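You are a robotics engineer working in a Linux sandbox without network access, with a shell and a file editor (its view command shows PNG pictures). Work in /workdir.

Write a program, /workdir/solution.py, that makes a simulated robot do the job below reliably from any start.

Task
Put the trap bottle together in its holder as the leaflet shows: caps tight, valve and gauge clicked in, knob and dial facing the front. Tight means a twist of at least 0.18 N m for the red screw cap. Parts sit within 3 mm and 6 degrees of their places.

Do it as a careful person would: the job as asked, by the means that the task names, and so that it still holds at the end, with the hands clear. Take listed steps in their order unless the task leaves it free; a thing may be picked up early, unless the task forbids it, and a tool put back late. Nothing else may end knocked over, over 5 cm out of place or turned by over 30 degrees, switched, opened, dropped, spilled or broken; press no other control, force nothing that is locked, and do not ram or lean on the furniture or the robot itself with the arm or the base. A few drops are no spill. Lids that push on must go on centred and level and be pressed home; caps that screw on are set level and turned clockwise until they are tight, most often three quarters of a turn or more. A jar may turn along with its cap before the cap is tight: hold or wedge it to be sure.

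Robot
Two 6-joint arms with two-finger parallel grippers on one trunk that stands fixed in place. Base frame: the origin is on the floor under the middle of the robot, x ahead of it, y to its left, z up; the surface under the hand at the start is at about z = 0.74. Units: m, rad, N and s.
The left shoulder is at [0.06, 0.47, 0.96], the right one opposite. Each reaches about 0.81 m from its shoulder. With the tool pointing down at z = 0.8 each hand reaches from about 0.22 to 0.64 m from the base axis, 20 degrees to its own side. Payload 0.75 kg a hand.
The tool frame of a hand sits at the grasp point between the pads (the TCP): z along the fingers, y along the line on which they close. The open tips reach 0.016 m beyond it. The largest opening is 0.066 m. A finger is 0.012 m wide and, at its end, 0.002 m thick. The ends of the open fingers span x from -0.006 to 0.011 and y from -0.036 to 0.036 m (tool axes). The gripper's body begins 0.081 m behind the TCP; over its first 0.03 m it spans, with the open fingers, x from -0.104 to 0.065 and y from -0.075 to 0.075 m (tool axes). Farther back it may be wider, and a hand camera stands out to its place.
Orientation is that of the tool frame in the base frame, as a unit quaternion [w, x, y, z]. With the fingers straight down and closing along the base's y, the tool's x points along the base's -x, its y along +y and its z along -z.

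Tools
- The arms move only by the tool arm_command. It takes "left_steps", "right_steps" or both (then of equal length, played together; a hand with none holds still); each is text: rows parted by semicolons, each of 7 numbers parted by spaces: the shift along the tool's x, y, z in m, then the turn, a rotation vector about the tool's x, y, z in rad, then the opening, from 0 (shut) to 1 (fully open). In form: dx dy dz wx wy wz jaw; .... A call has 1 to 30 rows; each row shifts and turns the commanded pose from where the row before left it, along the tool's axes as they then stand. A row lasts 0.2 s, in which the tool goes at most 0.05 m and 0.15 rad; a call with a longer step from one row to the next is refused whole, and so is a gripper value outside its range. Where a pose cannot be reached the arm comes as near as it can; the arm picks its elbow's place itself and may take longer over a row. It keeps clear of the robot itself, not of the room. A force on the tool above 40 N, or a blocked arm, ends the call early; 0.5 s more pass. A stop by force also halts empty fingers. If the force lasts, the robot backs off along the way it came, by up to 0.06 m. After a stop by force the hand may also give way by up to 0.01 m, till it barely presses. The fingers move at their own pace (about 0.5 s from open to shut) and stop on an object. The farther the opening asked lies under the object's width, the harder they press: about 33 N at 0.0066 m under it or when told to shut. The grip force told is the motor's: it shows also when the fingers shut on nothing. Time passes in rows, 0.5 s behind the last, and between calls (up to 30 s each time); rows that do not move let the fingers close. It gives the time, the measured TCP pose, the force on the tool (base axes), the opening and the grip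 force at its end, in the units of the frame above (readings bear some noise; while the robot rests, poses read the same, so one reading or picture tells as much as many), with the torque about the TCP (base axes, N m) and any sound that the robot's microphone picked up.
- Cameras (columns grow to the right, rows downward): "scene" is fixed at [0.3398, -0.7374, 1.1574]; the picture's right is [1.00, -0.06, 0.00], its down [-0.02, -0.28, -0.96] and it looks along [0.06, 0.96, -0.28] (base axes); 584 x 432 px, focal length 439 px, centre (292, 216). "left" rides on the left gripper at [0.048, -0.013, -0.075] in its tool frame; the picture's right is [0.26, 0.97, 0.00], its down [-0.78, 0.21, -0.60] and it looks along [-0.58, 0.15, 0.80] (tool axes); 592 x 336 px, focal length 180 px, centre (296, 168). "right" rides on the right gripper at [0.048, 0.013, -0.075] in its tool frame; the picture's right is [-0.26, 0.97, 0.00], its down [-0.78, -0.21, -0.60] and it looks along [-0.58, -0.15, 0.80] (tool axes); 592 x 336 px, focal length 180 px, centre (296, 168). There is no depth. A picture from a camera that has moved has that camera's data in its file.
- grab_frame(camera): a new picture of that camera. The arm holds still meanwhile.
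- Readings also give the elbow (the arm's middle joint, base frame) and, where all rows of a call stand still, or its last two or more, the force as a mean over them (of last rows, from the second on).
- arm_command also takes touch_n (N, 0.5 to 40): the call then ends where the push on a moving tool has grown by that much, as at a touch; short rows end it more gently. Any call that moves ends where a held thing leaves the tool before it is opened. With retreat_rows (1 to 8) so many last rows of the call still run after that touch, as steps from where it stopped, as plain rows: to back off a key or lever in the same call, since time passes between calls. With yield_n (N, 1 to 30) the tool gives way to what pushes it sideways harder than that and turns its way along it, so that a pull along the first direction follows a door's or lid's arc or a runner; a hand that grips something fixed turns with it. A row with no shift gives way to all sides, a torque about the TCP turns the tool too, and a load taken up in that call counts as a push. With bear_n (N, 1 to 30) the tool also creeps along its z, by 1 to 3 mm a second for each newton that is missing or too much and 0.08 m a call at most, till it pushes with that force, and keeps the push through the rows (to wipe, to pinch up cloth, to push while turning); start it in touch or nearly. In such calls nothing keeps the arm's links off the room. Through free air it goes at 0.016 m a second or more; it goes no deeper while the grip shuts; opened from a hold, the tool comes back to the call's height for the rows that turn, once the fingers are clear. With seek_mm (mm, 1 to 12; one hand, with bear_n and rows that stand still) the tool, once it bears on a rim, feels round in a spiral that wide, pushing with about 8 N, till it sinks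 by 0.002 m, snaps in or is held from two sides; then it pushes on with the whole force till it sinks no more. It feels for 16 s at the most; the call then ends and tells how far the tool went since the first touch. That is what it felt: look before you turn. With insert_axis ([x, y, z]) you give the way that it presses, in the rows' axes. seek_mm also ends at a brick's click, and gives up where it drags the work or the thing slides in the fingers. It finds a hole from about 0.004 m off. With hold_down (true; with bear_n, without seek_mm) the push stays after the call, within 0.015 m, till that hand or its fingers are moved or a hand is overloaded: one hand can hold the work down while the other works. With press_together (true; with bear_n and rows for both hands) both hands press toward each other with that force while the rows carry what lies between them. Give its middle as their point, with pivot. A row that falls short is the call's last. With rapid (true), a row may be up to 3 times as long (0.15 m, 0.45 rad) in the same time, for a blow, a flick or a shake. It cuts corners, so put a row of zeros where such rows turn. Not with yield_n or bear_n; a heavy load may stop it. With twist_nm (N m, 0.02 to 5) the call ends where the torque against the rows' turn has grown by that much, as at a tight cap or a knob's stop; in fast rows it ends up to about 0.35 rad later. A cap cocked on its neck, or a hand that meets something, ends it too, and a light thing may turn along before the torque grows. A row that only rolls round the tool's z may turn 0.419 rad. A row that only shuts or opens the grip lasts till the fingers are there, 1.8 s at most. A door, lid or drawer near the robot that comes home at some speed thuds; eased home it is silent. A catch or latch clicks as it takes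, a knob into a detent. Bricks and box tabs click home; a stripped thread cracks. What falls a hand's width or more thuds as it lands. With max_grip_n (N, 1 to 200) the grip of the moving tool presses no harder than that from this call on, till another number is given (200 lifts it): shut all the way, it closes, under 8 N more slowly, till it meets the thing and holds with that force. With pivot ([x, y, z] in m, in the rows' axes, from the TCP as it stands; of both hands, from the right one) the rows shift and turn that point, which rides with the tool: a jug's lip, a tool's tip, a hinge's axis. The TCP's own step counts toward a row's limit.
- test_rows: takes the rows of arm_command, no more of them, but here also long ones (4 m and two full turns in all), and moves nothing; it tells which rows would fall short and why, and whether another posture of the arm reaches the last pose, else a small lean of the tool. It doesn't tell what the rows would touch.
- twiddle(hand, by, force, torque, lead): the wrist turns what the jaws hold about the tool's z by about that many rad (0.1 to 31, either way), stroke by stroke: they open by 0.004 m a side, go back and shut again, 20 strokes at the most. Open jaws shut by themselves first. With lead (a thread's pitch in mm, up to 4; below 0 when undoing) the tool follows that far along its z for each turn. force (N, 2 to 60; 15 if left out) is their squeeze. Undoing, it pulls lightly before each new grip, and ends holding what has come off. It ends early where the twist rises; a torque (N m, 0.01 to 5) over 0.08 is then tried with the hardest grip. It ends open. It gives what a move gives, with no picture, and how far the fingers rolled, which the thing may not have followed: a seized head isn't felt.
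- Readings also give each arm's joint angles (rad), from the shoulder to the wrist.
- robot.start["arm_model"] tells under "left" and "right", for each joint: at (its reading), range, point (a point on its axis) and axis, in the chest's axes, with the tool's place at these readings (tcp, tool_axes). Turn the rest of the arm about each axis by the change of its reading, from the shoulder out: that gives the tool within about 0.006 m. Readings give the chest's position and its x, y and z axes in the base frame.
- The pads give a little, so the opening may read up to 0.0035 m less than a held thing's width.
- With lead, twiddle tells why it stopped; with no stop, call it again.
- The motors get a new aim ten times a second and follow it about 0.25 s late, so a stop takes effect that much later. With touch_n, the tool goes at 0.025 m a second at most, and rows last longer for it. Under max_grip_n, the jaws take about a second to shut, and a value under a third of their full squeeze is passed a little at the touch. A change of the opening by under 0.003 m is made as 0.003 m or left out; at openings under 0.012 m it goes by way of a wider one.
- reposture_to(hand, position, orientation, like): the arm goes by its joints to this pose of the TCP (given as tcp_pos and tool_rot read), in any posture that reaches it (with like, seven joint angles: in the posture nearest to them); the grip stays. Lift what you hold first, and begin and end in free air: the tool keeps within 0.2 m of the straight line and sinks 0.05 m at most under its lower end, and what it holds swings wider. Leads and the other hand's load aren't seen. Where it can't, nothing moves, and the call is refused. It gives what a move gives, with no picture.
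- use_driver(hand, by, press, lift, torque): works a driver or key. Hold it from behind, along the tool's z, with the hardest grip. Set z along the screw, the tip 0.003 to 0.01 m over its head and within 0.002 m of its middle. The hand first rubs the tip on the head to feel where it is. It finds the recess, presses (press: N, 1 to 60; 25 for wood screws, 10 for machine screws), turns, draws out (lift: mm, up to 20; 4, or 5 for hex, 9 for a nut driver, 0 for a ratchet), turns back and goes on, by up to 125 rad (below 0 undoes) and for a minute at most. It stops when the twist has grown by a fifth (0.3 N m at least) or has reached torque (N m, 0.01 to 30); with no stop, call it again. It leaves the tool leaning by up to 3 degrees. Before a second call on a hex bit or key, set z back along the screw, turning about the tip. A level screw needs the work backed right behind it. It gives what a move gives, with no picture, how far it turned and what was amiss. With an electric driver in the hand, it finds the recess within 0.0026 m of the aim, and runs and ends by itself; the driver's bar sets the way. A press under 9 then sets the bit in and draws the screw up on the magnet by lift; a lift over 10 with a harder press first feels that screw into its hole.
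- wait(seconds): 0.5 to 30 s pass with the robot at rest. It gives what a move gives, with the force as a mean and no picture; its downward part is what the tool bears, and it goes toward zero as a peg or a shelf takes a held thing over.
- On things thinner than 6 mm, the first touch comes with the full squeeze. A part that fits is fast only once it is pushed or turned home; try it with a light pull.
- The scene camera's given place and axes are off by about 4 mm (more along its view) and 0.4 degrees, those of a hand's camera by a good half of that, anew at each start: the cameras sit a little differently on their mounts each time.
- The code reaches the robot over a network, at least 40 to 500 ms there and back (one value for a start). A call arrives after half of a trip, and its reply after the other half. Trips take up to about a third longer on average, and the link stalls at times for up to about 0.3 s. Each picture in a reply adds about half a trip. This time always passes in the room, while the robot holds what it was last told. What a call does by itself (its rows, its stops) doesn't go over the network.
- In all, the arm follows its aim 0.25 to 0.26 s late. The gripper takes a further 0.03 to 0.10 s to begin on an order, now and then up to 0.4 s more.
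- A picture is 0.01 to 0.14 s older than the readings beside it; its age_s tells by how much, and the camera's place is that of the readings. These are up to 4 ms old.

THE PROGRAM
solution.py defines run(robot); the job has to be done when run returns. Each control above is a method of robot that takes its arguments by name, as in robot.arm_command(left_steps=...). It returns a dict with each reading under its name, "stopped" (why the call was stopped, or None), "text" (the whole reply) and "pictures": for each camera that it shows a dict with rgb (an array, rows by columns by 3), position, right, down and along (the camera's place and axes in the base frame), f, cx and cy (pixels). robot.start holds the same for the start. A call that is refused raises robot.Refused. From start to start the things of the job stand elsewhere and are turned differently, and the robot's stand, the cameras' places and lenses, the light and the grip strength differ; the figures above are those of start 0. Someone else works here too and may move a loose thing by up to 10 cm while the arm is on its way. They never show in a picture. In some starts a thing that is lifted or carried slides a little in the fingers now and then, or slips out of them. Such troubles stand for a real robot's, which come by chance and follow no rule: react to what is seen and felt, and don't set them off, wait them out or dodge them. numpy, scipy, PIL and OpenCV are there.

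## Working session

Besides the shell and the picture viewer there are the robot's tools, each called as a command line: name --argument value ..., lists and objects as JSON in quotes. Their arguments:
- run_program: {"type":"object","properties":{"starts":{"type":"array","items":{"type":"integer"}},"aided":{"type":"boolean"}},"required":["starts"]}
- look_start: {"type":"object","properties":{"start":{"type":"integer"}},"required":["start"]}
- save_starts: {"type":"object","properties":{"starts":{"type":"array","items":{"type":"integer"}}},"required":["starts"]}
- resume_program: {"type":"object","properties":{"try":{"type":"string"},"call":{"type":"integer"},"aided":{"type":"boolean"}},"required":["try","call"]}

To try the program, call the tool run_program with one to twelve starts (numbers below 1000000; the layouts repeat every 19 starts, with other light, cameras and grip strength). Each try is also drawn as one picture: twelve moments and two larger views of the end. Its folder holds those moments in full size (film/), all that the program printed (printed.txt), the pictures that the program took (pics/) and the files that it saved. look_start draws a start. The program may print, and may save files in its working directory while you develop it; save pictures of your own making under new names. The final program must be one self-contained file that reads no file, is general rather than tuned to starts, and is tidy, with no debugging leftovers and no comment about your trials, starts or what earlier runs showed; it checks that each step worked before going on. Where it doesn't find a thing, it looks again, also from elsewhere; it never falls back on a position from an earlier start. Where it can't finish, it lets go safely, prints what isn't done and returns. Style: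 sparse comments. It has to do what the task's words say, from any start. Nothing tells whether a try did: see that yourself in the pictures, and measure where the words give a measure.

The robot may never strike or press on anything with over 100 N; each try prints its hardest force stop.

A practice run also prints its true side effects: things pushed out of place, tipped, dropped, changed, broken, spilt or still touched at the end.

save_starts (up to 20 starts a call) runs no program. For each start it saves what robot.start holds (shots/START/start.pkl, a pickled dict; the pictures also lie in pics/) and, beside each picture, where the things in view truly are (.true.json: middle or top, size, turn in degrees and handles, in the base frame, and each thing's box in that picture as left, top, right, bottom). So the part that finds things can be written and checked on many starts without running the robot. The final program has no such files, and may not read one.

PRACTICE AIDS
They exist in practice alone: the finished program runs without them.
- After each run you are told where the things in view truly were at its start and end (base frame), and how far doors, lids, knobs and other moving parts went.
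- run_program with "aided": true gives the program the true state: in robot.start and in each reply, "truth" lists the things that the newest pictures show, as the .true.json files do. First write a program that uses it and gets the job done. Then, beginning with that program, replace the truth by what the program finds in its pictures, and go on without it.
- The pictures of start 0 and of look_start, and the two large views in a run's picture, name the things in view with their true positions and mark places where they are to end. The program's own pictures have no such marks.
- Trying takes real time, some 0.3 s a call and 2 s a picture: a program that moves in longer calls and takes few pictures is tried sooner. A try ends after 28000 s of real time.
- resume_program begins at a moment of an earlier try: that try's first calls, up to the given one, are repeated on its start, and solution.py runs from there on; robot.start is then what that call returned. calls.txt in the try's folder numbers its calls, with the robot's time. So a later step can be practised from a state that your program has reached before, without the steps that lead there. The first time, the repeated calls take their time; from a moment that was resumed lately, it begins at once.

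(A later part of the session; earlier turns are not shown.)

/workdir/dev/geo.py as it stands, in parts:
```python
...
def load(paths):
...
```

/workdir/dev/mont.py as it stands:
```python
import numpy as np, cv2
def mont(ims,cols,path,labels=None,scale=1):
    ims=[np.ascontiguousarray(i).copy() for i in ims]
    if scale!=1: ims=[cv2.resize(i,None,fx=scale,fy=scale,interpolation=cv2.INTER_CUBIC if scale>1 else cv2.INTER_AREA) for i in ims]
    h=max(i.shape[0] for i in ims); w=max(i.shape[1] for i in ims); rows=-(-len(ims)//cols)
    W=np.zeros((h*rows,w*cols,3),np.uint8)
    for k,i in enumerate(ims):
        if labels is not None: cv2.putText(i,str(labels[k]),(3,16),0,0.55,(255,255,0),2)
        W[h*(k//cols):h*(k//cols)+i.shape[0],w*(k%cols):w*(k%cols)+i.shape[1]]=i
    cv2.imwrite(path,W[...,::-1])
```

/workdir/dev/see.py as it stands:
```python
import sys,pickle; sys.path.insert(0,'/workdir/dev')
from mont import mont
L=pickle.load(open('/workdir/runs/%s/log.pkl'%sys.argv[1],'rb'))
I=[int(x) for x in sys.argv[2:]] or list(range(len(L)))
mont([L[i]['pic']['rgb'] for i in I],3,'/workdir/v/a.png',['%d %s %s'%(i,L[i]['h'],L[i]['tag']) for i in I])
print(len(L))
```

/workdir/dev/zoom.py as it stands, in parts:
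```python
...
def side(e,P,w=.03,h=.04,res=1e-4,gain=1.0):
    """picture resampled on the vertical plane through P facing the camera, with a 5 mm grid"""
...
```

```bash
cd /workdir && sed -n 1,45p dev/geofit2.py | cut -c1-260; grep -n "class Ring" -A14 dev/geofit.py | cut -c1-240; python3 dev/see.py 021_start5 0 2 3 4 5 6 7 8 9 10 14 15
```

```text
import sys; sys.path.insert(0,'/workdir/dev')
from geo import *; from mont import *
np.set_printoptions(precision=2,suppress=True,linewidth=170)
L=[e for e in load(['runs/004_start5','runs/005_start5']) if e['gap']>0.06]
MK={}
for h in SIGN:
    m=(np.percentile(np.stack([e['pic']['rgb'].max(-1) for e in L if e['h']==h]),85,axis=0)<85).astype(np.uint8)
    m=cv2.dilate(cv2.morphologyEx(m,cv2.MORPH_OPEN,np.ones((3,3))),np.ones((7,7)))==0; m[:3]=m[-3:]=0; m[:,:3]=m[:,-3:]=0; MK[h]=m.astype(np.float32)
k0=np.load('runs/004_start5/k.npy'); X2Z=T(Ry(np.pi/2))
G={};SG={}
def par(sg,**k):
    for a,b in k.items(): G[a]=b; SG[a]=sg
for i in range(24): par(([.03]*6+[.003]*3+[.004]*3)[i%12],**{f'k{i}':k0[i]})
par(.02,hx=.48,hy=.039); par(.3,ha=np.radians(180-1))
par(.003,h_r=.065,h_ri=.058,h_z=.037,h_f=.004,h_n=.010,h_nz=.006,t_r=.085,t_w=.01,t_z=.004,s_r=.075,s_rr=.004,s_z=.006)
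par(.0003,c1x=.349,c1y=.12,c2x=.452,c2y=.202,sx=.5766,sy=.089,bx=.302,by=-.061); par(.01,sa=np.radians(-168),ba=np.radians(-175))
par(.001,c_r=.0168,c_z=.019,c_h=.0065)
par(.003,st_l=.055,st_w=.035,st_z=.008,tp_l=.055,tp_w=.017,tp_z0=.122,tp_z1=.132,rod_y=.047,rod_r=.004,tu_y=.026,fl_r=.0115,fl_z=.134,hd_r=.0055,hd_z=.172,hd_h=.003,sh_r=.0035,sh_z=.1,shl_z=.014,tu_x=0)
par(.003,b_l=.065,b_w=.025,b_z=.026,v_y=-.035,v_x=0,v_r=.012,v_z=.076,v_h=.0045,kn_r=.008,kn_0=.018,kn_1=.028,kn_z=.048,g_y=.03,g_r=.024,g_0=-.011,g_1=.011,g_z=.059)
par(.003,px=.4845,py=-.2135,p_r=.009,p_0=.071,p_1=.0835,p_z=.02); par(.02,pa=np.radians(-92)); SG['px']=SG['py']=.0004
class Ring(Cyl):
    def inside(s,P): return Cyl.inside(s,P)&~((P[...,0]>0)&(np.abs(P[...,1])<s.nw)&(P[...,2]>s.nz))
    def edges(s,eye):
        P,Tn=Cyl.edges(s,eye); bad=(P[:,0]>0)&(np.abs(P[:,1])<0.012)&(P[:,2]>0.01); P[bad]=[0,0,.001]
        t=np.linspace(.2,.8,4); A=[P];B=[Tn]
        for sg in(-1,1):
            x0=np.sqrt(s.hole**2-s.nw**2); x1=np.sqrt(s.r**2-s.nw**2)
            A+=[np.stack([x0+(x1-x0)*t,sg*s.nw+0*t,s.z1+0*t],1)];B+=[np.tile([1,0,0],(4,1))]
            for x in(x0,x1): A+=[np.stack([x+0*t,sg*s.nw+0*t,s.nz+(s.z1-s.nz)*t],1)];B+=[np.tile([0,0,1],(4,1))]
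        return np.concatenate(A),np.concatenate(B)
def objs(g):
    g=type('g',(),g); P=lambda x,y,a=0:T(Rz(a),[x,y,.74]); at=lambda x,y,z=0:T(p=[x,y,z])
    ring=Ring(g.h_r,0,g.h_z,g.h_ri,n=72); ring.nw=g.h_n; ring.nz=g.h_nz
    O={'holder':(P(g.hx,g.hy,g.ha),[ring,Cyl(g.h_r-.0005,0,g.h_f,parts='t',n=1),Cyl(g.h_ri,0,g.h_f+1e-4,parts='t',solid=False),Box([-g.t_w,.064,0],[g.t_w,g.t_r,g.t_z],4),Box([-g.t_w,-g.t_r,0],[g.t_w,-.064,g.t_z],4)]+[Cyl(g.s_rr,0,g.s_z,M=at(0,k*g.s_r),n=8,part
    for n,x,y in(('c1',g.c1x,g.c1y),('c2',g.c2x,g.c2y)): O[n]=(P(x,y),[Cyl(g.c_r,0,g.c_z,g.c_h,n=20)])
    S=[Box([-g.st_w,-g.st_l,0],[g.st_w,g.st_l,g.st_z]),Box([-g.tp_w,-g.tp_l,g.tp_z0],[g.tp_w,g.tp_l,g.tp_z1])]
    for k in(-1,1): S+=[Cyl(g.rod_r,g.st_z,g.tp_z0,M=at(0,k*g.rod_y),parts='s'),Cyl(g.fl_r,g.tp_z1,g.fl_z,M=at(g.tu_x,k*g.tu_y),parts='t',n=16),Cyl(g.hd_r,g.fl_z,g.hd_z,g.hd_h,M=at(g.tu_x,k*g.tu_y),parts='tsh',n=10),Cyl(g.sh_r,g.sh_z if k>0 else g.shl_z,g.tp_z
    O['stand']=(P(g.sx,g.sy,g.sa),S)
    O['block']=(P(g.bx,g.by,g.ba),[Box([-g.b_w,-g.b_l,0],[g.b_w,g.b_l,g.b_z]),Cyl(g.v_r,g.b_z,g.v_z,g.v_h,M=at(g.v_x,g.v_y),n=20),Cyl(g.kn_r,g.kn_0,g.kn_1,M=at(g.v_x,g.v_y,g.kn_z)@X2Z,n=16),Cyl(g.g_r,g.g_0,g.g_1,M=at(0,g.g_y,g.g_z)@X2Z,n=32)])
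    O['port']=(P(g.px,g.py,g.pa),[Cyl(g.p_r,g.p_0,g.p_1,M=at(0,0,g.p_z)@X2Z,n=16),Cyl(.056,0,.1,parts='t',n=1)])
    return O
def cam(g,e):
    k=np.array([g[f'k{i+(12 if e["h"]=="right" else 0)}'] for i in range(12)]); return fk(e['h'],e['q']+k[:6])@D(k[6:])@e['mount']
def pts(M,sol,C):
    eye=(C[:3,3]-M[:3,3])@M[:3,:3]; P,Tn=edges(sol,eye); return P,Tn,eye
21:class Ring(Cyl):
22-    def inside(s,P): return Cyl.inside(s,P)&~((P[...,0]>0)&(np.abs(P[...,1])<s.nw)&(P[...,2]>s.nz))
23-    def edges(s,eye):
24-        P,Tn=Cyl.edges(s,eye); bad=(P[:,0]>0)&(np.abs(P[:,1])<0.012)&(P[:,2]>0.01); P[bad]=[0,0,.001]
25-        t=np.linspace(.2,.8,4); A=[P];B=[Tn]
26-        for sg in(-1,1):
27-            x0=np.sqrt(s.hole**2-s.nw**2); x1=np.sqrt(s.r**2-s.nw**2)
28-            A+=[np.stack([x0+(x1-x0)*t,sg*s.nw+0*t,s.z1+0*t],1)];B+=[np.tile([1,0,0],(4,1))]
29-            for x in(x0,x1): A+=[np.stack([x+0*t,sg*s.nw+0*t,s.nz+(s.z1-s.nz)*t],1)];B+=[np.tile([0,0,1],(4,1))]
30-        return np.concatenate(A),np.concatenate(B)
31-def objs(g):
32-    g=type('g',(),g); P=lambda x,y,a=0:T(Rz(a),[x,y,.74]); at=lambda x,y,z=0:T(p=[x,y,z])
33-    ring=Ring(g.h_r,0,g.h_z,g.h_ri,n=72); ring.nw=g.h_n; ring.nz=g.h_nz
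34-    O={'holder':(P(g.hx,g.hy,g.ha),[ring,Cyl(g.h_r-.0005,0,g.h_f,parts='t',n=1),Cyl(g.h_ri,0,g.h_f+1e-4,parts='t',solid=False),Box([-g.t_w,.064,0],[g.t_w,g.t_r,g.t_z],4),Box([-g.t_w,-g.t_r,0],[g.t_w,-.064,g.t_z],4)]+[Cyl(g.s_rr,0,g.s_z,M
35-    for n,x,y in(('c1',g.c1x,g.c1y),('c2',g.c2x,g.c2y)): O[n]=(P(x,y),[Cyl(g.c_r,0,g.c_z,g.c_h,n=20)])
16
```

View /workdir/v/a.png

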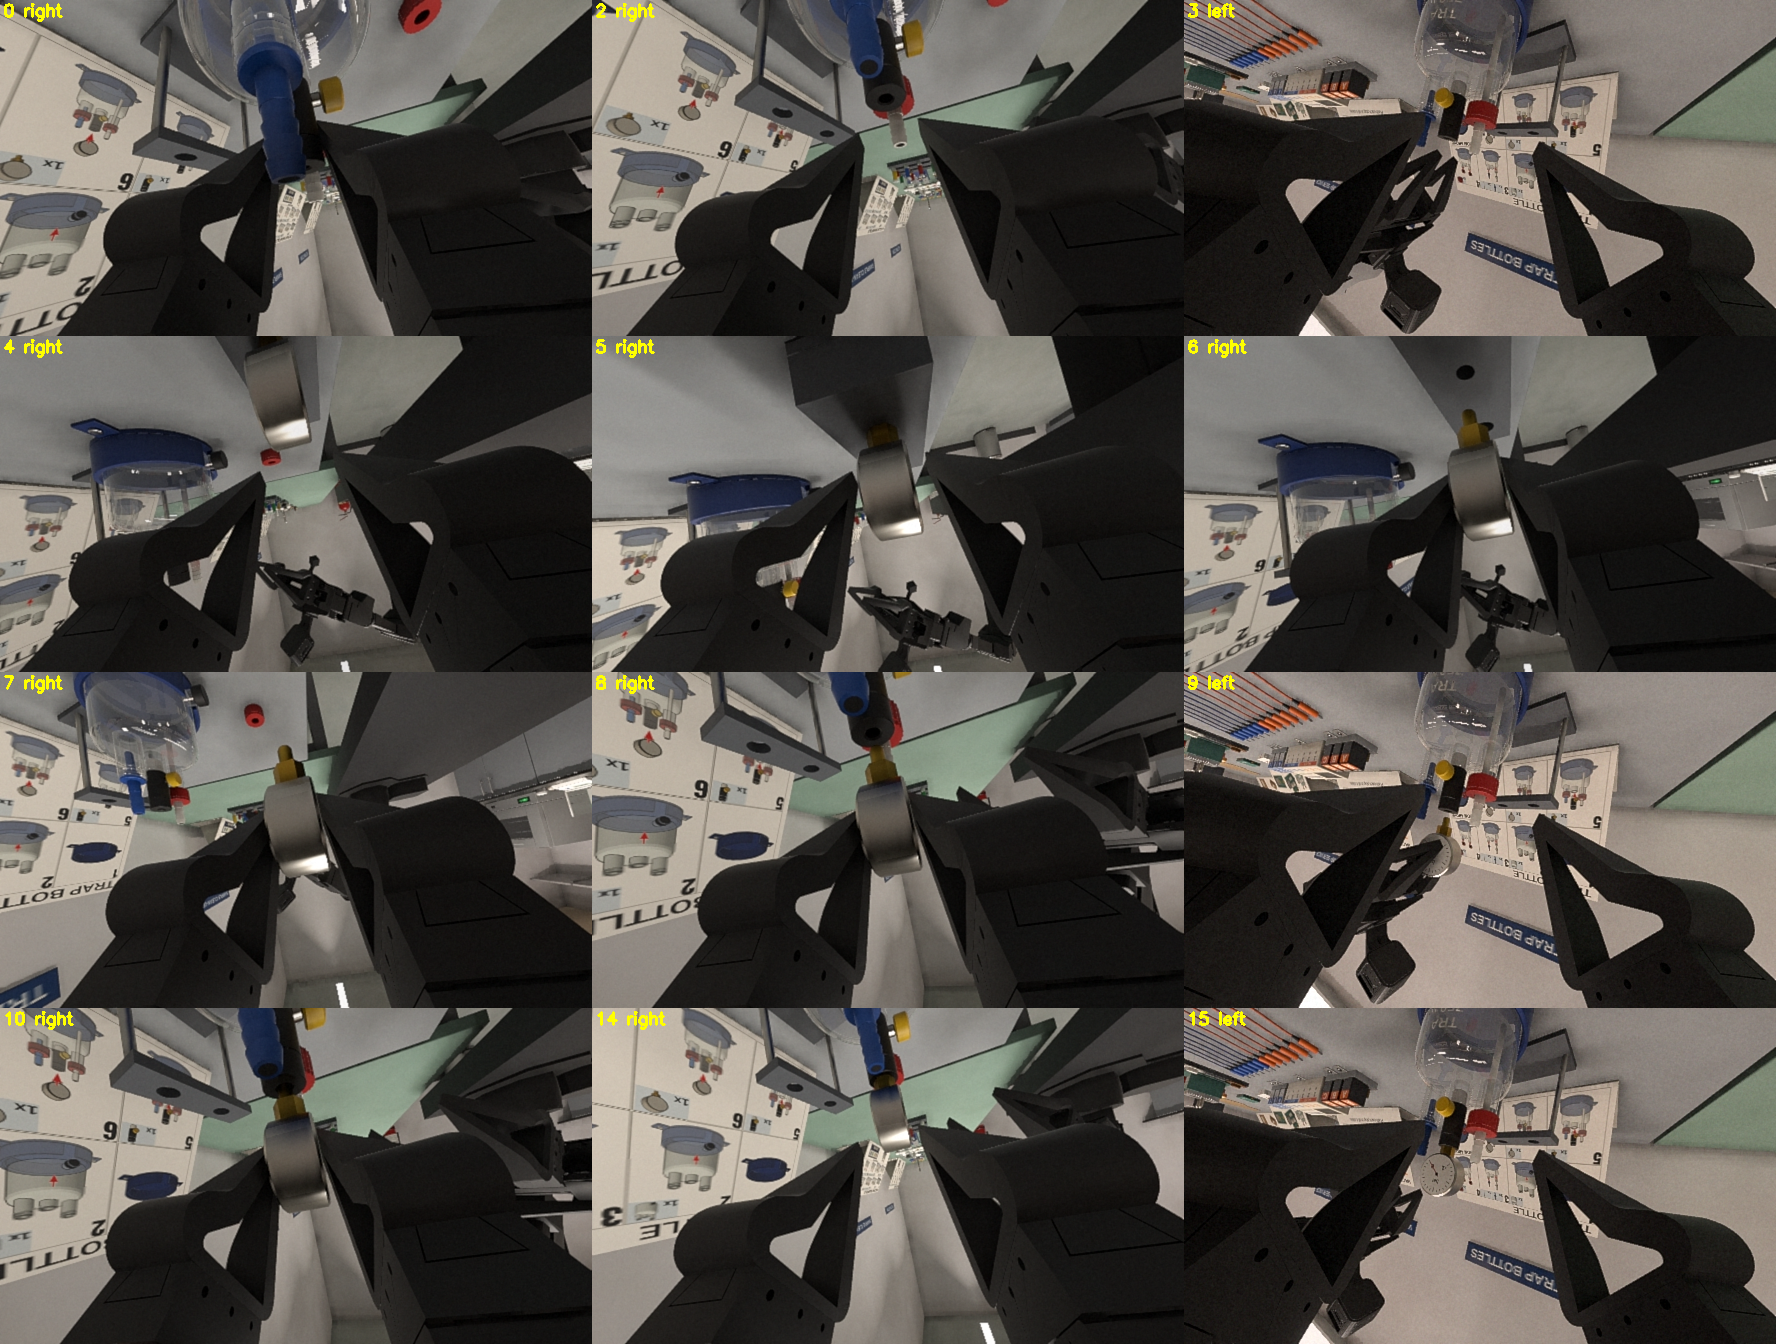

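```bash
cd /workdir && python3 - <<'EOF'
import sys; sys.path.insert(0,'/workdir/dev')
from zoom import *
L=pickle.load(open('/workdir/runs/021_start5/log.pkl','rb')); K=pickle.load(open('/workdir/runs/015_start5/log.pkl','rb')); M=pickle.load(open('/workdir/runs/012_start5/log.pkl','rb'))
ims=[];lab=[]
for e,P in ((L[6],(.3065,-.0902,.805)),(L[9],(.4822,.040,.935)),(L[15],(.483,.0395,.935)),(K[2],(.452,.202,.75)),(K[4],(.481,.0785,.93)),(M[11],(.484,.078,.915))):
    im,el=side(e,np.array(P),h=.03,gain=1.5); ims.append(im); lab.append('      el %.0f'%(el))
mont(ims,3,'/workdir/v/a.png',lab)
for t in L[15]['truth']+K[2]['truth']:
    if any(k in t['name'] for k in('gauge','vent','cap')): print(t)
EOF
```

```text
{'name': 'red screw cap', 'centre': [0.485, 0.076, 0.883], 'size': [0.034, 0.034, 0.019], 'yaw': -167.0, 'tilt': 0, 'foot_top_z': [0.874, 0.893]}
{'name': 'red screw cap', 'centre': [0.349, 0.12, 0.749], 'size': [0.034, 0.034, 0.019], 'yaw': -97.0, 'tilt': 0, 'foot_top_z': [0.74, 0.759]}
{'name': 'vent valve', 'centre': [0.475, 0.04, 0.879], 'size': [0.024, 0.04, 0.067], 'yaw': -94.0, 'tilt': 0, 'foot_top_z': [0.846, 0.913]}
{'name': 'vacuum gauge', 'centre': [0.483, 0.039, 0.936], 'size': [0.048, 0.022, 0.068], 'yaw': -95.0, 'tilt': 0, 'foot_top_z': [0.902, 0.97]}
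{'name': 'red screw cap', 'centre': [0.452, 0.202, 0.75], 'size': [0.034, 0.034, 0.019], 'yaw': 38.0, 'tilt': 0, 'foot_top_z': [0.74, 0.759]}
{'name': 'red screw cap', 'centre': [0.349, 0.12, 0.749], 'size': [0.034, 0.034, 0.019], 'yaw': -97.0, 'tilt': 0, 'foot_top_z': [0.74, 0.759]}
{'name': 'vent valve', 'centre': [0.291, -0.027, 0.782], 'size': [0.024, 0.04, 0.067], 'yaw': -85.0, 'tilt': 0, 'foot_top_z': [0.749, 0.816]}
{'name': 'vacuum gauge', 'centre': [0.304, -0.091, 0.789], 'size': [0.048, 0.022, 0.068], 'yaw': -85.0, 'tilt': 0, 'foot_top_z': [0.755, 0.823]}
```

View /workdir/v/a.png

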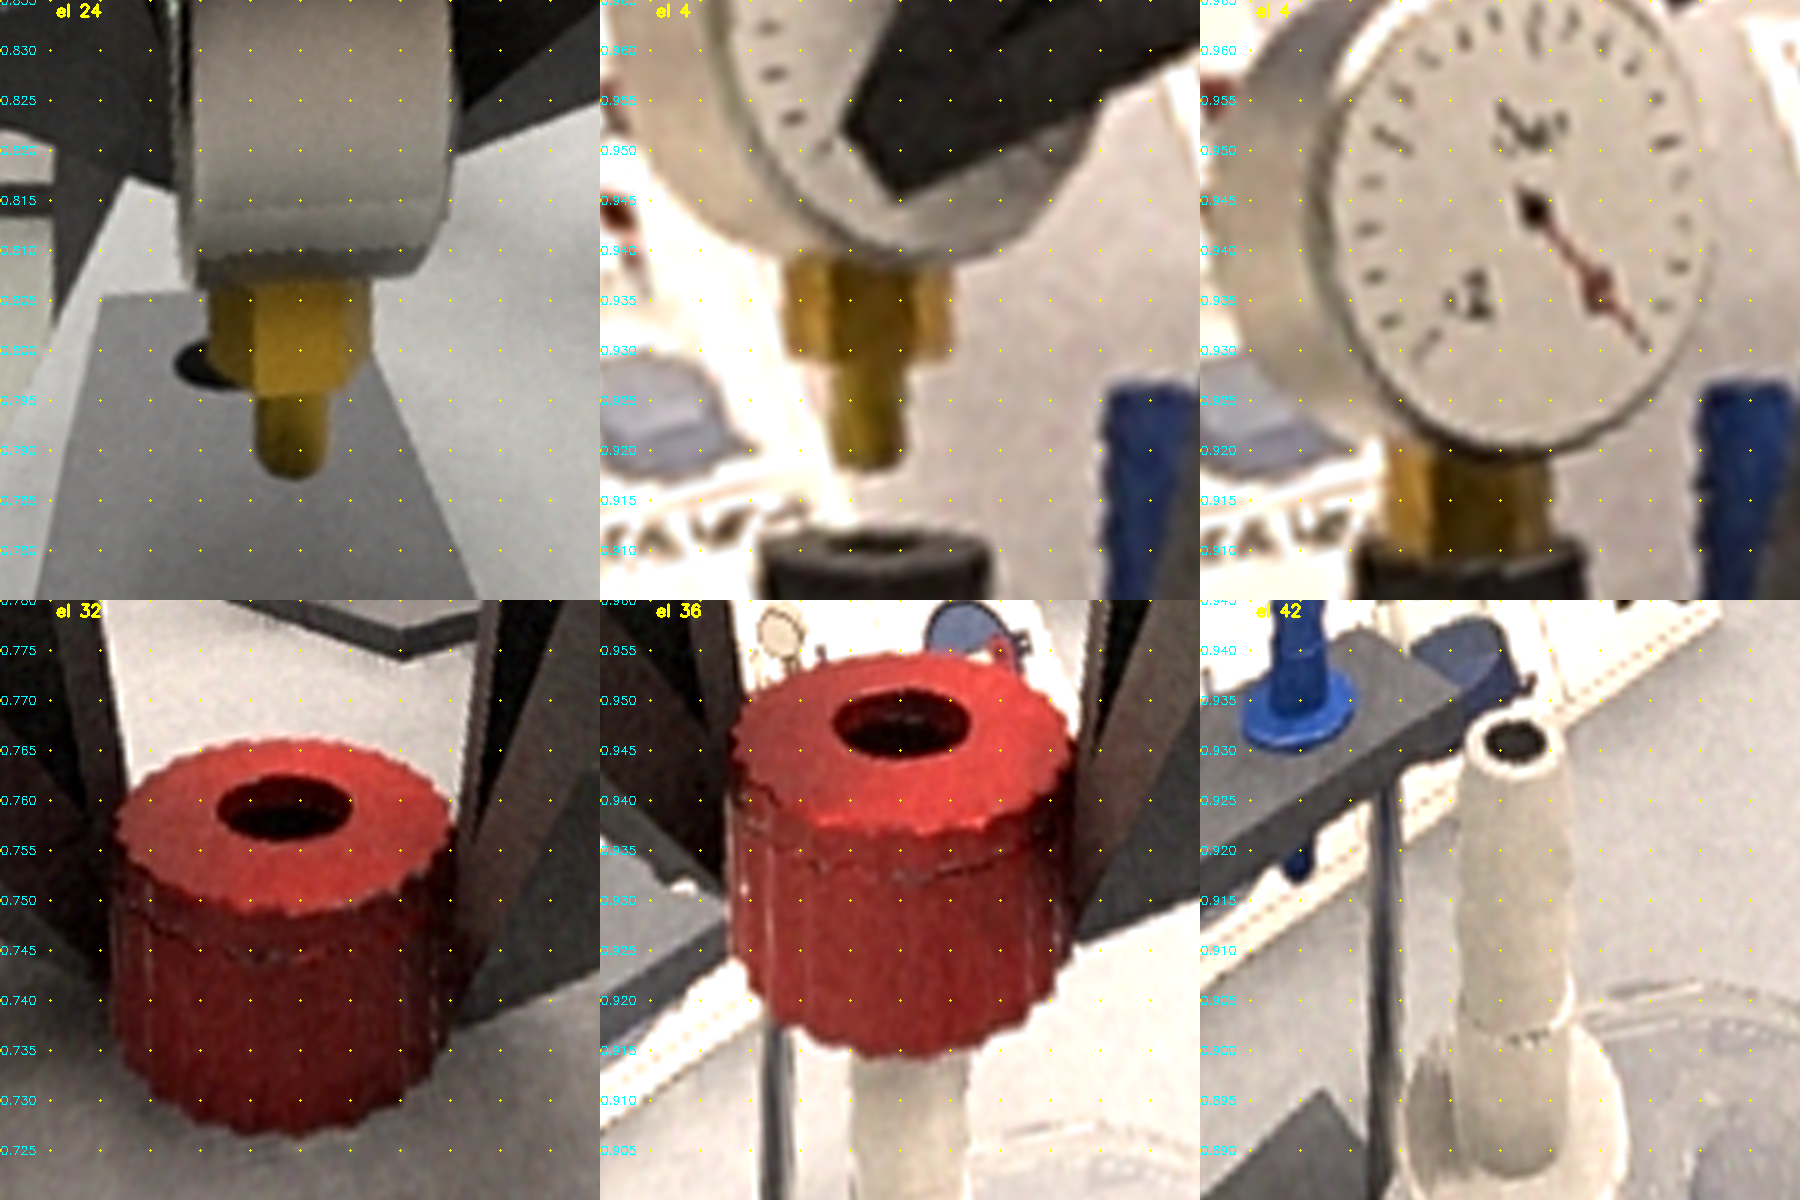

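```bash
cd /workdir && python3 - <<'EOF'
import pickle,numpy as np,cv2,sys
sys.path.insert(0,'dev')
from mont import mont
ims=[]
for s in (0,5,3,8,11,16):
    st=pickle.load(open(f'shots/{s}/start.pkl','rb')); p=st['pictures']['scene']; im=p['rgb'].copy()
    R=np.stack([p['right'],p['down'],p['along']],1)
    for (x,z),col in (((.2,.833),(255,0,0)),((.15,.833),(0,255,0)),((.25,.74),(0,255,255))):
        P=np.stack([x+0*np.arange(60),np.linspace(-.6,.6,60),z+0*np.arange(60)],1); q=(P-p['position'])@R
        for u in (q[:,:2]/q[:,2:]*p['f']+[p['cx'],p['cy']])[q[:,2]>.05]: cv2.circle(im,(int(u[0]),int(u[1])),1,col,-1)
    ims.append(im); print(s,np.round(p['position'],2),st['chest position'])
mont(ims,3,'v/a.png')
EOF
```

```text
0 [ 0.34 -0.74  1.16] [-0.0002, -0.0, 0.9601]
5 [-0.29  0.42  1.13] [-0.0002, 0.0, 0.9601]
3 [-0.04  1.09  1.16] [0.0, 0.0001, 0.9602]
8 [-0.24 -0.42  1.32] [-0.0003, -0.0001, 0.9601]
11 [ 0.49 -0.76  1.13] [0.0001, -0.0001, 0.9599]
16 [ 0.13 -0.73  1.1 ] [0.0001, -0.0001, 0.96]
```

```bash
cd /workdir; ls; ls src dev runs; cat src/a_kin.py src/b_arm.py
```

```text
dev
pics
runs
shots
solution.py
src
start0
v
dev:
G.pkl
G2.pkl
__pycache__
ex2.py
expl.py
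fitk.py
fitk2.py
geo.py
geofit.py
geofit2.py
h0.py
hull.py
kin.py
mont.py
plot.py
pr.py
see.py
sfm.py
sfm2.py
t1.py
t2.py
zoom.py

runs:
002_start5
003_start5
004_start5
005_start5
006_start5
007_start23
007_start5
008_start5
009_start5
010_start5
011_start5
012_start5
013_start5
014_start5
015_start5
016_start5
017_start5
018_start5
019_start5
020_start5
021_start5

src:
a_kin.py
b_arm.py
"""Assembles the trap bottle: bottle into holder, tubes, caps, vent valve, gauge."""
import itertools

import cv2
import numpy as np
from scipy.spatial.transform import Rotation

PI = np.pi
TABLE = 0.74
UP = np.array([0.0, 0.0, 1.0])
SIDE = {"left": -1.0, "right": 1.0}
inv, norm, rad = np.linalg.inv, np.linalg.norm, np.radians


class Failed(Exception):
    """A step did not work."""


# ---------------------------------------------------------------- poses

def turn(axis, angle):
    angle = np.asarray(angle, float)
    i, j = (axis + 1) % 3, (axis + 2) % 3
    M = np.zeros(angle.shape + (4, 4))
    M[..., 3, 3] = M[..., axis, axis] = 1
    M[..., i, i] = M[..., j, j] = np.cos(angle)
    M[..., j, i] = np.sin(angle)
    M[..., i, j] = -np.sin(angle)
    return M


def shift(x=0.0, y=0.0, z=0.0):
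    x, y, z = np.broadcast_arrays(x, y, z)
    M = np.tile(np.eye(4), x.shape + (1, 1))
    M[..., 0, 3], M[..., 1, 3], M[..., 2, 3] = x, y, z
    return M


def twist(v):
    M = shift(*v[:3])
    M[:3, :3] = Rotation.from_rotvec(v[3:]).as_matrix()
    return M


def untwist(M):
    return np.r_[M[:3, 3], Rotation.from_matrix(M[:3, :3]).as_rotvec()]


def apply(M, points):
    return points @ M[:3, :3].T + M[:3, 3]


def standing(x, y, yaw=0.0, z=TABLE):
    return shift(x, y, z) @ turn(2, yaw)


def raised(M, height):
    return shift(z=height) @ M


def yaw_of(M):
    return np.arctan2(M[1, 0] - M[0, 1], M[0, 0] + M[1, 1])


def lean_of(M):
    return np.arccos(np.clip(M[2, 2], -1, 1))


def wrap(angle):
    return (angle + PI) % (2 * PI) - PI


def hand_pose(point, heading, lean, roll=0.0):
    """Fingers at a point, leaning from straight down toward a heading; roll 0 has the camera behind."""
    return shift(*point) @ turn(2, heading) @ turn(1, PI - np.asarray(lean)) @ turn(2, roll)


# ---------------------------------------------------------------- arm geometry

UPPER, ELBOW_OFFSET, FORE, WRIST = 0.3, 0.05955, 0.3, 0.2
Q_LOW = np.array([-2.9, -1.7, 0.2, -2.9, 0.3, -2.92])
Q_HIGH = np.array([2.9, 1.15, 3.0, 2.9, 2.1, 2.92])


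def links(q):
    """Joint frames from the shoulder out, then the tool."""
    a = turn(2, q[..., 0])
    b = a @ turn(1, q[..., 1])
    c = b @ shift(ELBOW_OFFSET, 0, UPPER) @ turn(1, q[..., 2])
    d = c @ shift(z=FORE) @ turn(2, q[..., 3])
    e = d @ turn(1, q[..., 4])
    return a, b, c, d, e, e @ turn(2, q[..., 5]) @ shift(z=WRIST)


def forward(q):
    return links(q)[5]


def jacobian(q):
    frames = links(q)
    axes = np.array([F[:3, k] for F, k in zip(frames, (2, 1, 1, 2, 1, 2))])
    arms = frames[5][:3, 3] - np.array([F[:3, 3] for F in frames])
    return np.vstack([np.cross(axes, arms).T, axes.T])


def inverse(M):
    """Joint angles for tool poses in the shoulder's frame, and the reach left over."""
    w = M[..., :3, 3] - WRIST * M[..., :3, 2]
    r, d = np.hypot(w[..., 0], w[..., 1]), norm(w, axis=-1)
    a, skew = np.hypot(UPPER, ELBOW_OFFSET), np.arctan2(ELBOW_OFFSET, UPPER)
    bend = np.arccos(np.clip((d * d - a * a - FORE ** 2) / (2 * a * FORE), -1, 1))
    q0 = np.arctan2(w[..., 1], w[..., 0])
    q1 = np.arctan2(r, w[..., 2]) - np.arctan2(FORE * np.sin(bend), a + FORE * np.cos(bend)) - skew
    W = turn(1, -q1 - bend - skew) @ turn(2, -q0) @ M
    q = [q0, q1, bend + skew, np.arctan2(W[..., 1, 2], W[..., 0, 2]),
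         np.arccos(np.clip(W[..., 2, 2], -1, 1)), np.arctan2(W[..., 2, 1], -W[..., 2, 0])]
    return np.stack(q, -1), a + FORE - d


# ---------------------------------------------------------------- arm control

OPENING = 0.066
PLAY = np.array([4.0, 14.5, 9.5, 3.5, 3.5, 4.5]) * 1e-3
STIFFNESS = np.array([75.0, 260.0, 230.0, 64.0, 100.0, 22.0])
SAG = np.array([0.0, -24.0, -8.0, 0.0, -3.0, 0.0]) * 1e-3
# Uncertainty of an arm's mounting, its joint zeros and its camera's mounting.
ARM_SIGMA = np.r_[[0.004] * 3, 0.005, 0.005, 1e-4, [0.008] * 3, 0.03, 0.05, 0.05, [0.002] * 3, [0.004] * 3]


def quaternion_pose(position, wxyz):
    M = shift(*position)
    M[:3, :3] = Rotation.from_quat(np.roll(wxyz, -1)).as_matrix()
    return M


def camera_pose(picture):
    u, _, v = np.linalg.svd(np.stack([picture[k] for k in ("right", "down", "along")], 1))
    M = shift(*picture["position"])
    M[:3, :3] = u @ v
    return M


class Arm:
    """Moves the true fingertips: joint readings are corrected by the calibration, aims by friction and sag."""

    def __init__(self, robot, hand):
        self.robot, self.hand = robot, hand
        model = robot.start["arm_model"][hand]
        self.shoulder = shift(model["point"][1][0], model["point"][1][1], round(robot.start["chest position"][2], 2))
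        tool = shift(*np.add(model["tcp"], robot.start["chest position"]))
        tool[:3, :3] = Rotation.from_matrix(np.transpose(model["tool_axes"])).as_matrix()
        self.mount = inv(tool) @ camera_pose(robot.start["pictures"][hand])
        self.errors = np.zeros(18)
        self.read(robot.start)
        self.jaw = OPENING
        self.sag = SAG.copy()
        self.aim = self.q + SAG

    def read(self, reply):
        h, s = self.hand, SIDE[self.hand]
        q = np.array(reply[h + "_joint angles"])[[0, 1, 3, 4, 5, 6]] * [s, 1, 1, s, 1, s]
        seen = inv(self.shoulder) @ quaternion_pose(reply[h + "_tcp_pos"], reply[h + "_tool_rot"])
        now = forward(q)
        miss = np.r_[seen[:3, 3] - now[:3, 3], untwist(seen @ inv(now))[3:]]
        weight = np.array([6.0, 6.0, 6.0, 1.0, 1.0, 1.0])
        J = jacobian(q) * weight[:, None]
        self.q = q + np.linalg.solve(J.T @ J + np.eye(6), J.T @ (miss * weight))
        self.gap = reply[h + "_finger_gap"]
        self.force = np.array(reply.get(h + "_mean force", reply[h + "_contact_force"]))
        self.torque = np.array(reply[h + "_ft_torque"])
        self.reply = reply

    def tool_at(self, q, errors=None):
        e = self.errors if errors is None else errors
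        return self.shoulder @ twist(e[:6]) @ forward(q + e[6:12])

    def eye(self, errors=None):
        """The camera in the tool's frame."""
        return twist((self.errors if errors is None else errors)[12:]) @ self.mount

    @property
    def pose(self):
        return self.tool_at(self.q)

    def solve(self, poses):
        q, reach = inverse(inv(self.shoulder @ twist(self.errors[:6])) @ poses)
        return q - self.errors[6:12], reach

    def margin(self, poses):
        """Positive where poses are within reach and joint limits; 1 where they are comfortable."""
        q, reach = self.solve(poses)
        limits = np.minimum(q - Q_LOW, Q_HIGH - q).min(-1)
        return np.minimum(np.minimum((reach - 0.012) / 0.025, limits / 0.25), 1)

    def send(self, aims, **options):
        jaw = " %.4f" % (self.jaw / OPENING)
        chain = [self.aim]
        for aim in aims:
            v = untwist(inv(forward(chain[-1])) @ forward(aim))
            chain += list(np.linspace(chain[-1], aim, int(max(norm(v[:3]) / 0.045, norm(v[3:]) / 0.135)) + 2)[1:])
        for k in range(0, len(chain) - 1, 30):
            poses = forward(np.array(chain[k:k + 31]))
            rows = ";".join(" ".join("%.6f" % v for v in untwist(M)) + jaw for M in inv(poses[:-1]) @ poses[1:])
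            self.read(self.robot.arm_command(**{self.hand + "_steps": rows}, **options))
            self.aim = self.q + self.sag if self.reply["stopped"] else chain[k:k + 31][-1]
            if self.reply["stopped"]:
                break
        return self.reply["stopped"]

    def track(self, path, speed=0.12, free=True, **options):
        """Follows a path of joint angles; returns why it was stopped, if it was."""
        path = np.vstack([self.q, path])
        poses = forward(path)
        steps = np.array([untwist(M) for M in inv(poses[:-1]) @ poses[1:]])
        cost = np.max([norm(steps[:, :3], axis=1) / (0.2 * speed), norm(steps[:, 3:], axis=1) / min(0.095, speed),
                       np.abs(np.diff(path, axis=0)).max(1) / 0.2], 0)
        clock = np.r_[0, np.cumsum(cost + 1e-6)]
        ticks = np.linspace(0, clock[-1], int(np.ceil(clock[-1])) + 1)
        q = np.stack([np.interp(ticks, clock, joint) for joint in path.T], 1)
        way = np.sign(np.diff(q, axis=0)) * (np.ptp(path, axis=0) > 0.0007)
        aims = q[1:] + self.sag + PLAY * way
        if np.abs(aims[0] - self.aim).max() > 0.02 and clock[-1] > 1:
            aims = np.vstack([q[0] + self.sag + PLAY * way[0], aims])
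        if self.send(aims, **options):
            return self.reply["stopped"]
        if free:
            lag = self.aim - self.q
            moved = np.abs(q[-1] - q[max(-3, -len(q))]) > 0.003
            self.sag += 0.5 * moved * (lag - PLAY * way[-1] - self.sag)
            self.sag = np.clip(self.sag, lag - 1.2 * PLAY, lag + 1.2 * PLAY)
        return None

    def follow(self, poses, speed=0.12, free=True, **options):
        q, reach = self.solve(np.asarray(poses))
        if reach.min() < 0.002 or np.abs(np.diff(np.vstack([self.q, q]), axis=0)).max() > 1.0:
            raise Failed("the %s arm cannot follow its path" % self.hand)
        return self.track(q, speed, free, **options)

    def line(self, goal, speed=0.1, free=True, **options):
        start = self.pose
        v = untwist(inv(start) @ goal)
        n = int(norm(v[:3]) / 0.005 + norm(v[3:]) / 0.1) + 1
        return self.follow([start @ twist(v * k / n) for k in range(1, n + 1)], speed, free, **options)

    def settle(self, goal, tolerance=0.0008, point=None, slack_z=2.0, tries=8):
        """Nudges the arm till a point that rides with the tool is in place; returns how far off it is left."""
        point = np.zeros(3) if point is None else point
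        for k in range(tries + 1):
            now = self.pose
            miss = (apply(goal, point) - apply(now, point)) / [1, 1, slack_z]
            off = max(norm(miss), 0.06 * norm(untwist(inv(now) @ goal)[3:]))
            if off < tolerance or k == tries:
                return off
            self.follow([goal])

    def press(self, goal, force, point, rows=3):
        """Holds the line of a goal pose while a point that rides with the tool pushes straight down."""
        q = self.solve(raised(goal, (apply(self.pose, point) - apply(goal, point))[2]))[0]
        J = jacobian(q)
        way = np.linalg.lstsq(J, -np.r_[UP, 0, 0, 0], rcond=None)[0]
        load = J.T @ np.r_[-UP, np.cross(goal[:3, :3] @ point, -UP)] * force
        aim = q + self.sag + PLAY * np.clip(way, -1, 1) * np.clip(force / 4, -1, 1) + load / STIFFNESS
        return self.send(np.linspace(self.aim, aim, rows + 1)[1:])

    def grip(self, opening, **options):
        self.jaw = float(np.clip(opening, 0, OPENING))
        self.send(self.aim[None], **options)

    def reposture(self, goal):
        q = self.solve(goal)[0]
        self.sag = SAG.copy()
        aim = q + SAG
        M, s = self.shoulder @ forward(aim), SIDE[self.hand]
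        like = np.insert(aim * [s, 1, 1, s, 1, s], 2, 0.0)
        wxyz = np.roll(Rotation.from_matrix(M[:3, :3]).as_quat(), 1)
        self.read(self.robot.reposture_to(hand=self.hand, position=M[:3, 3].tolist(), orientation=wxyz.tolist(),
                                          like=like.tolist()))
        self.aim = aim
```

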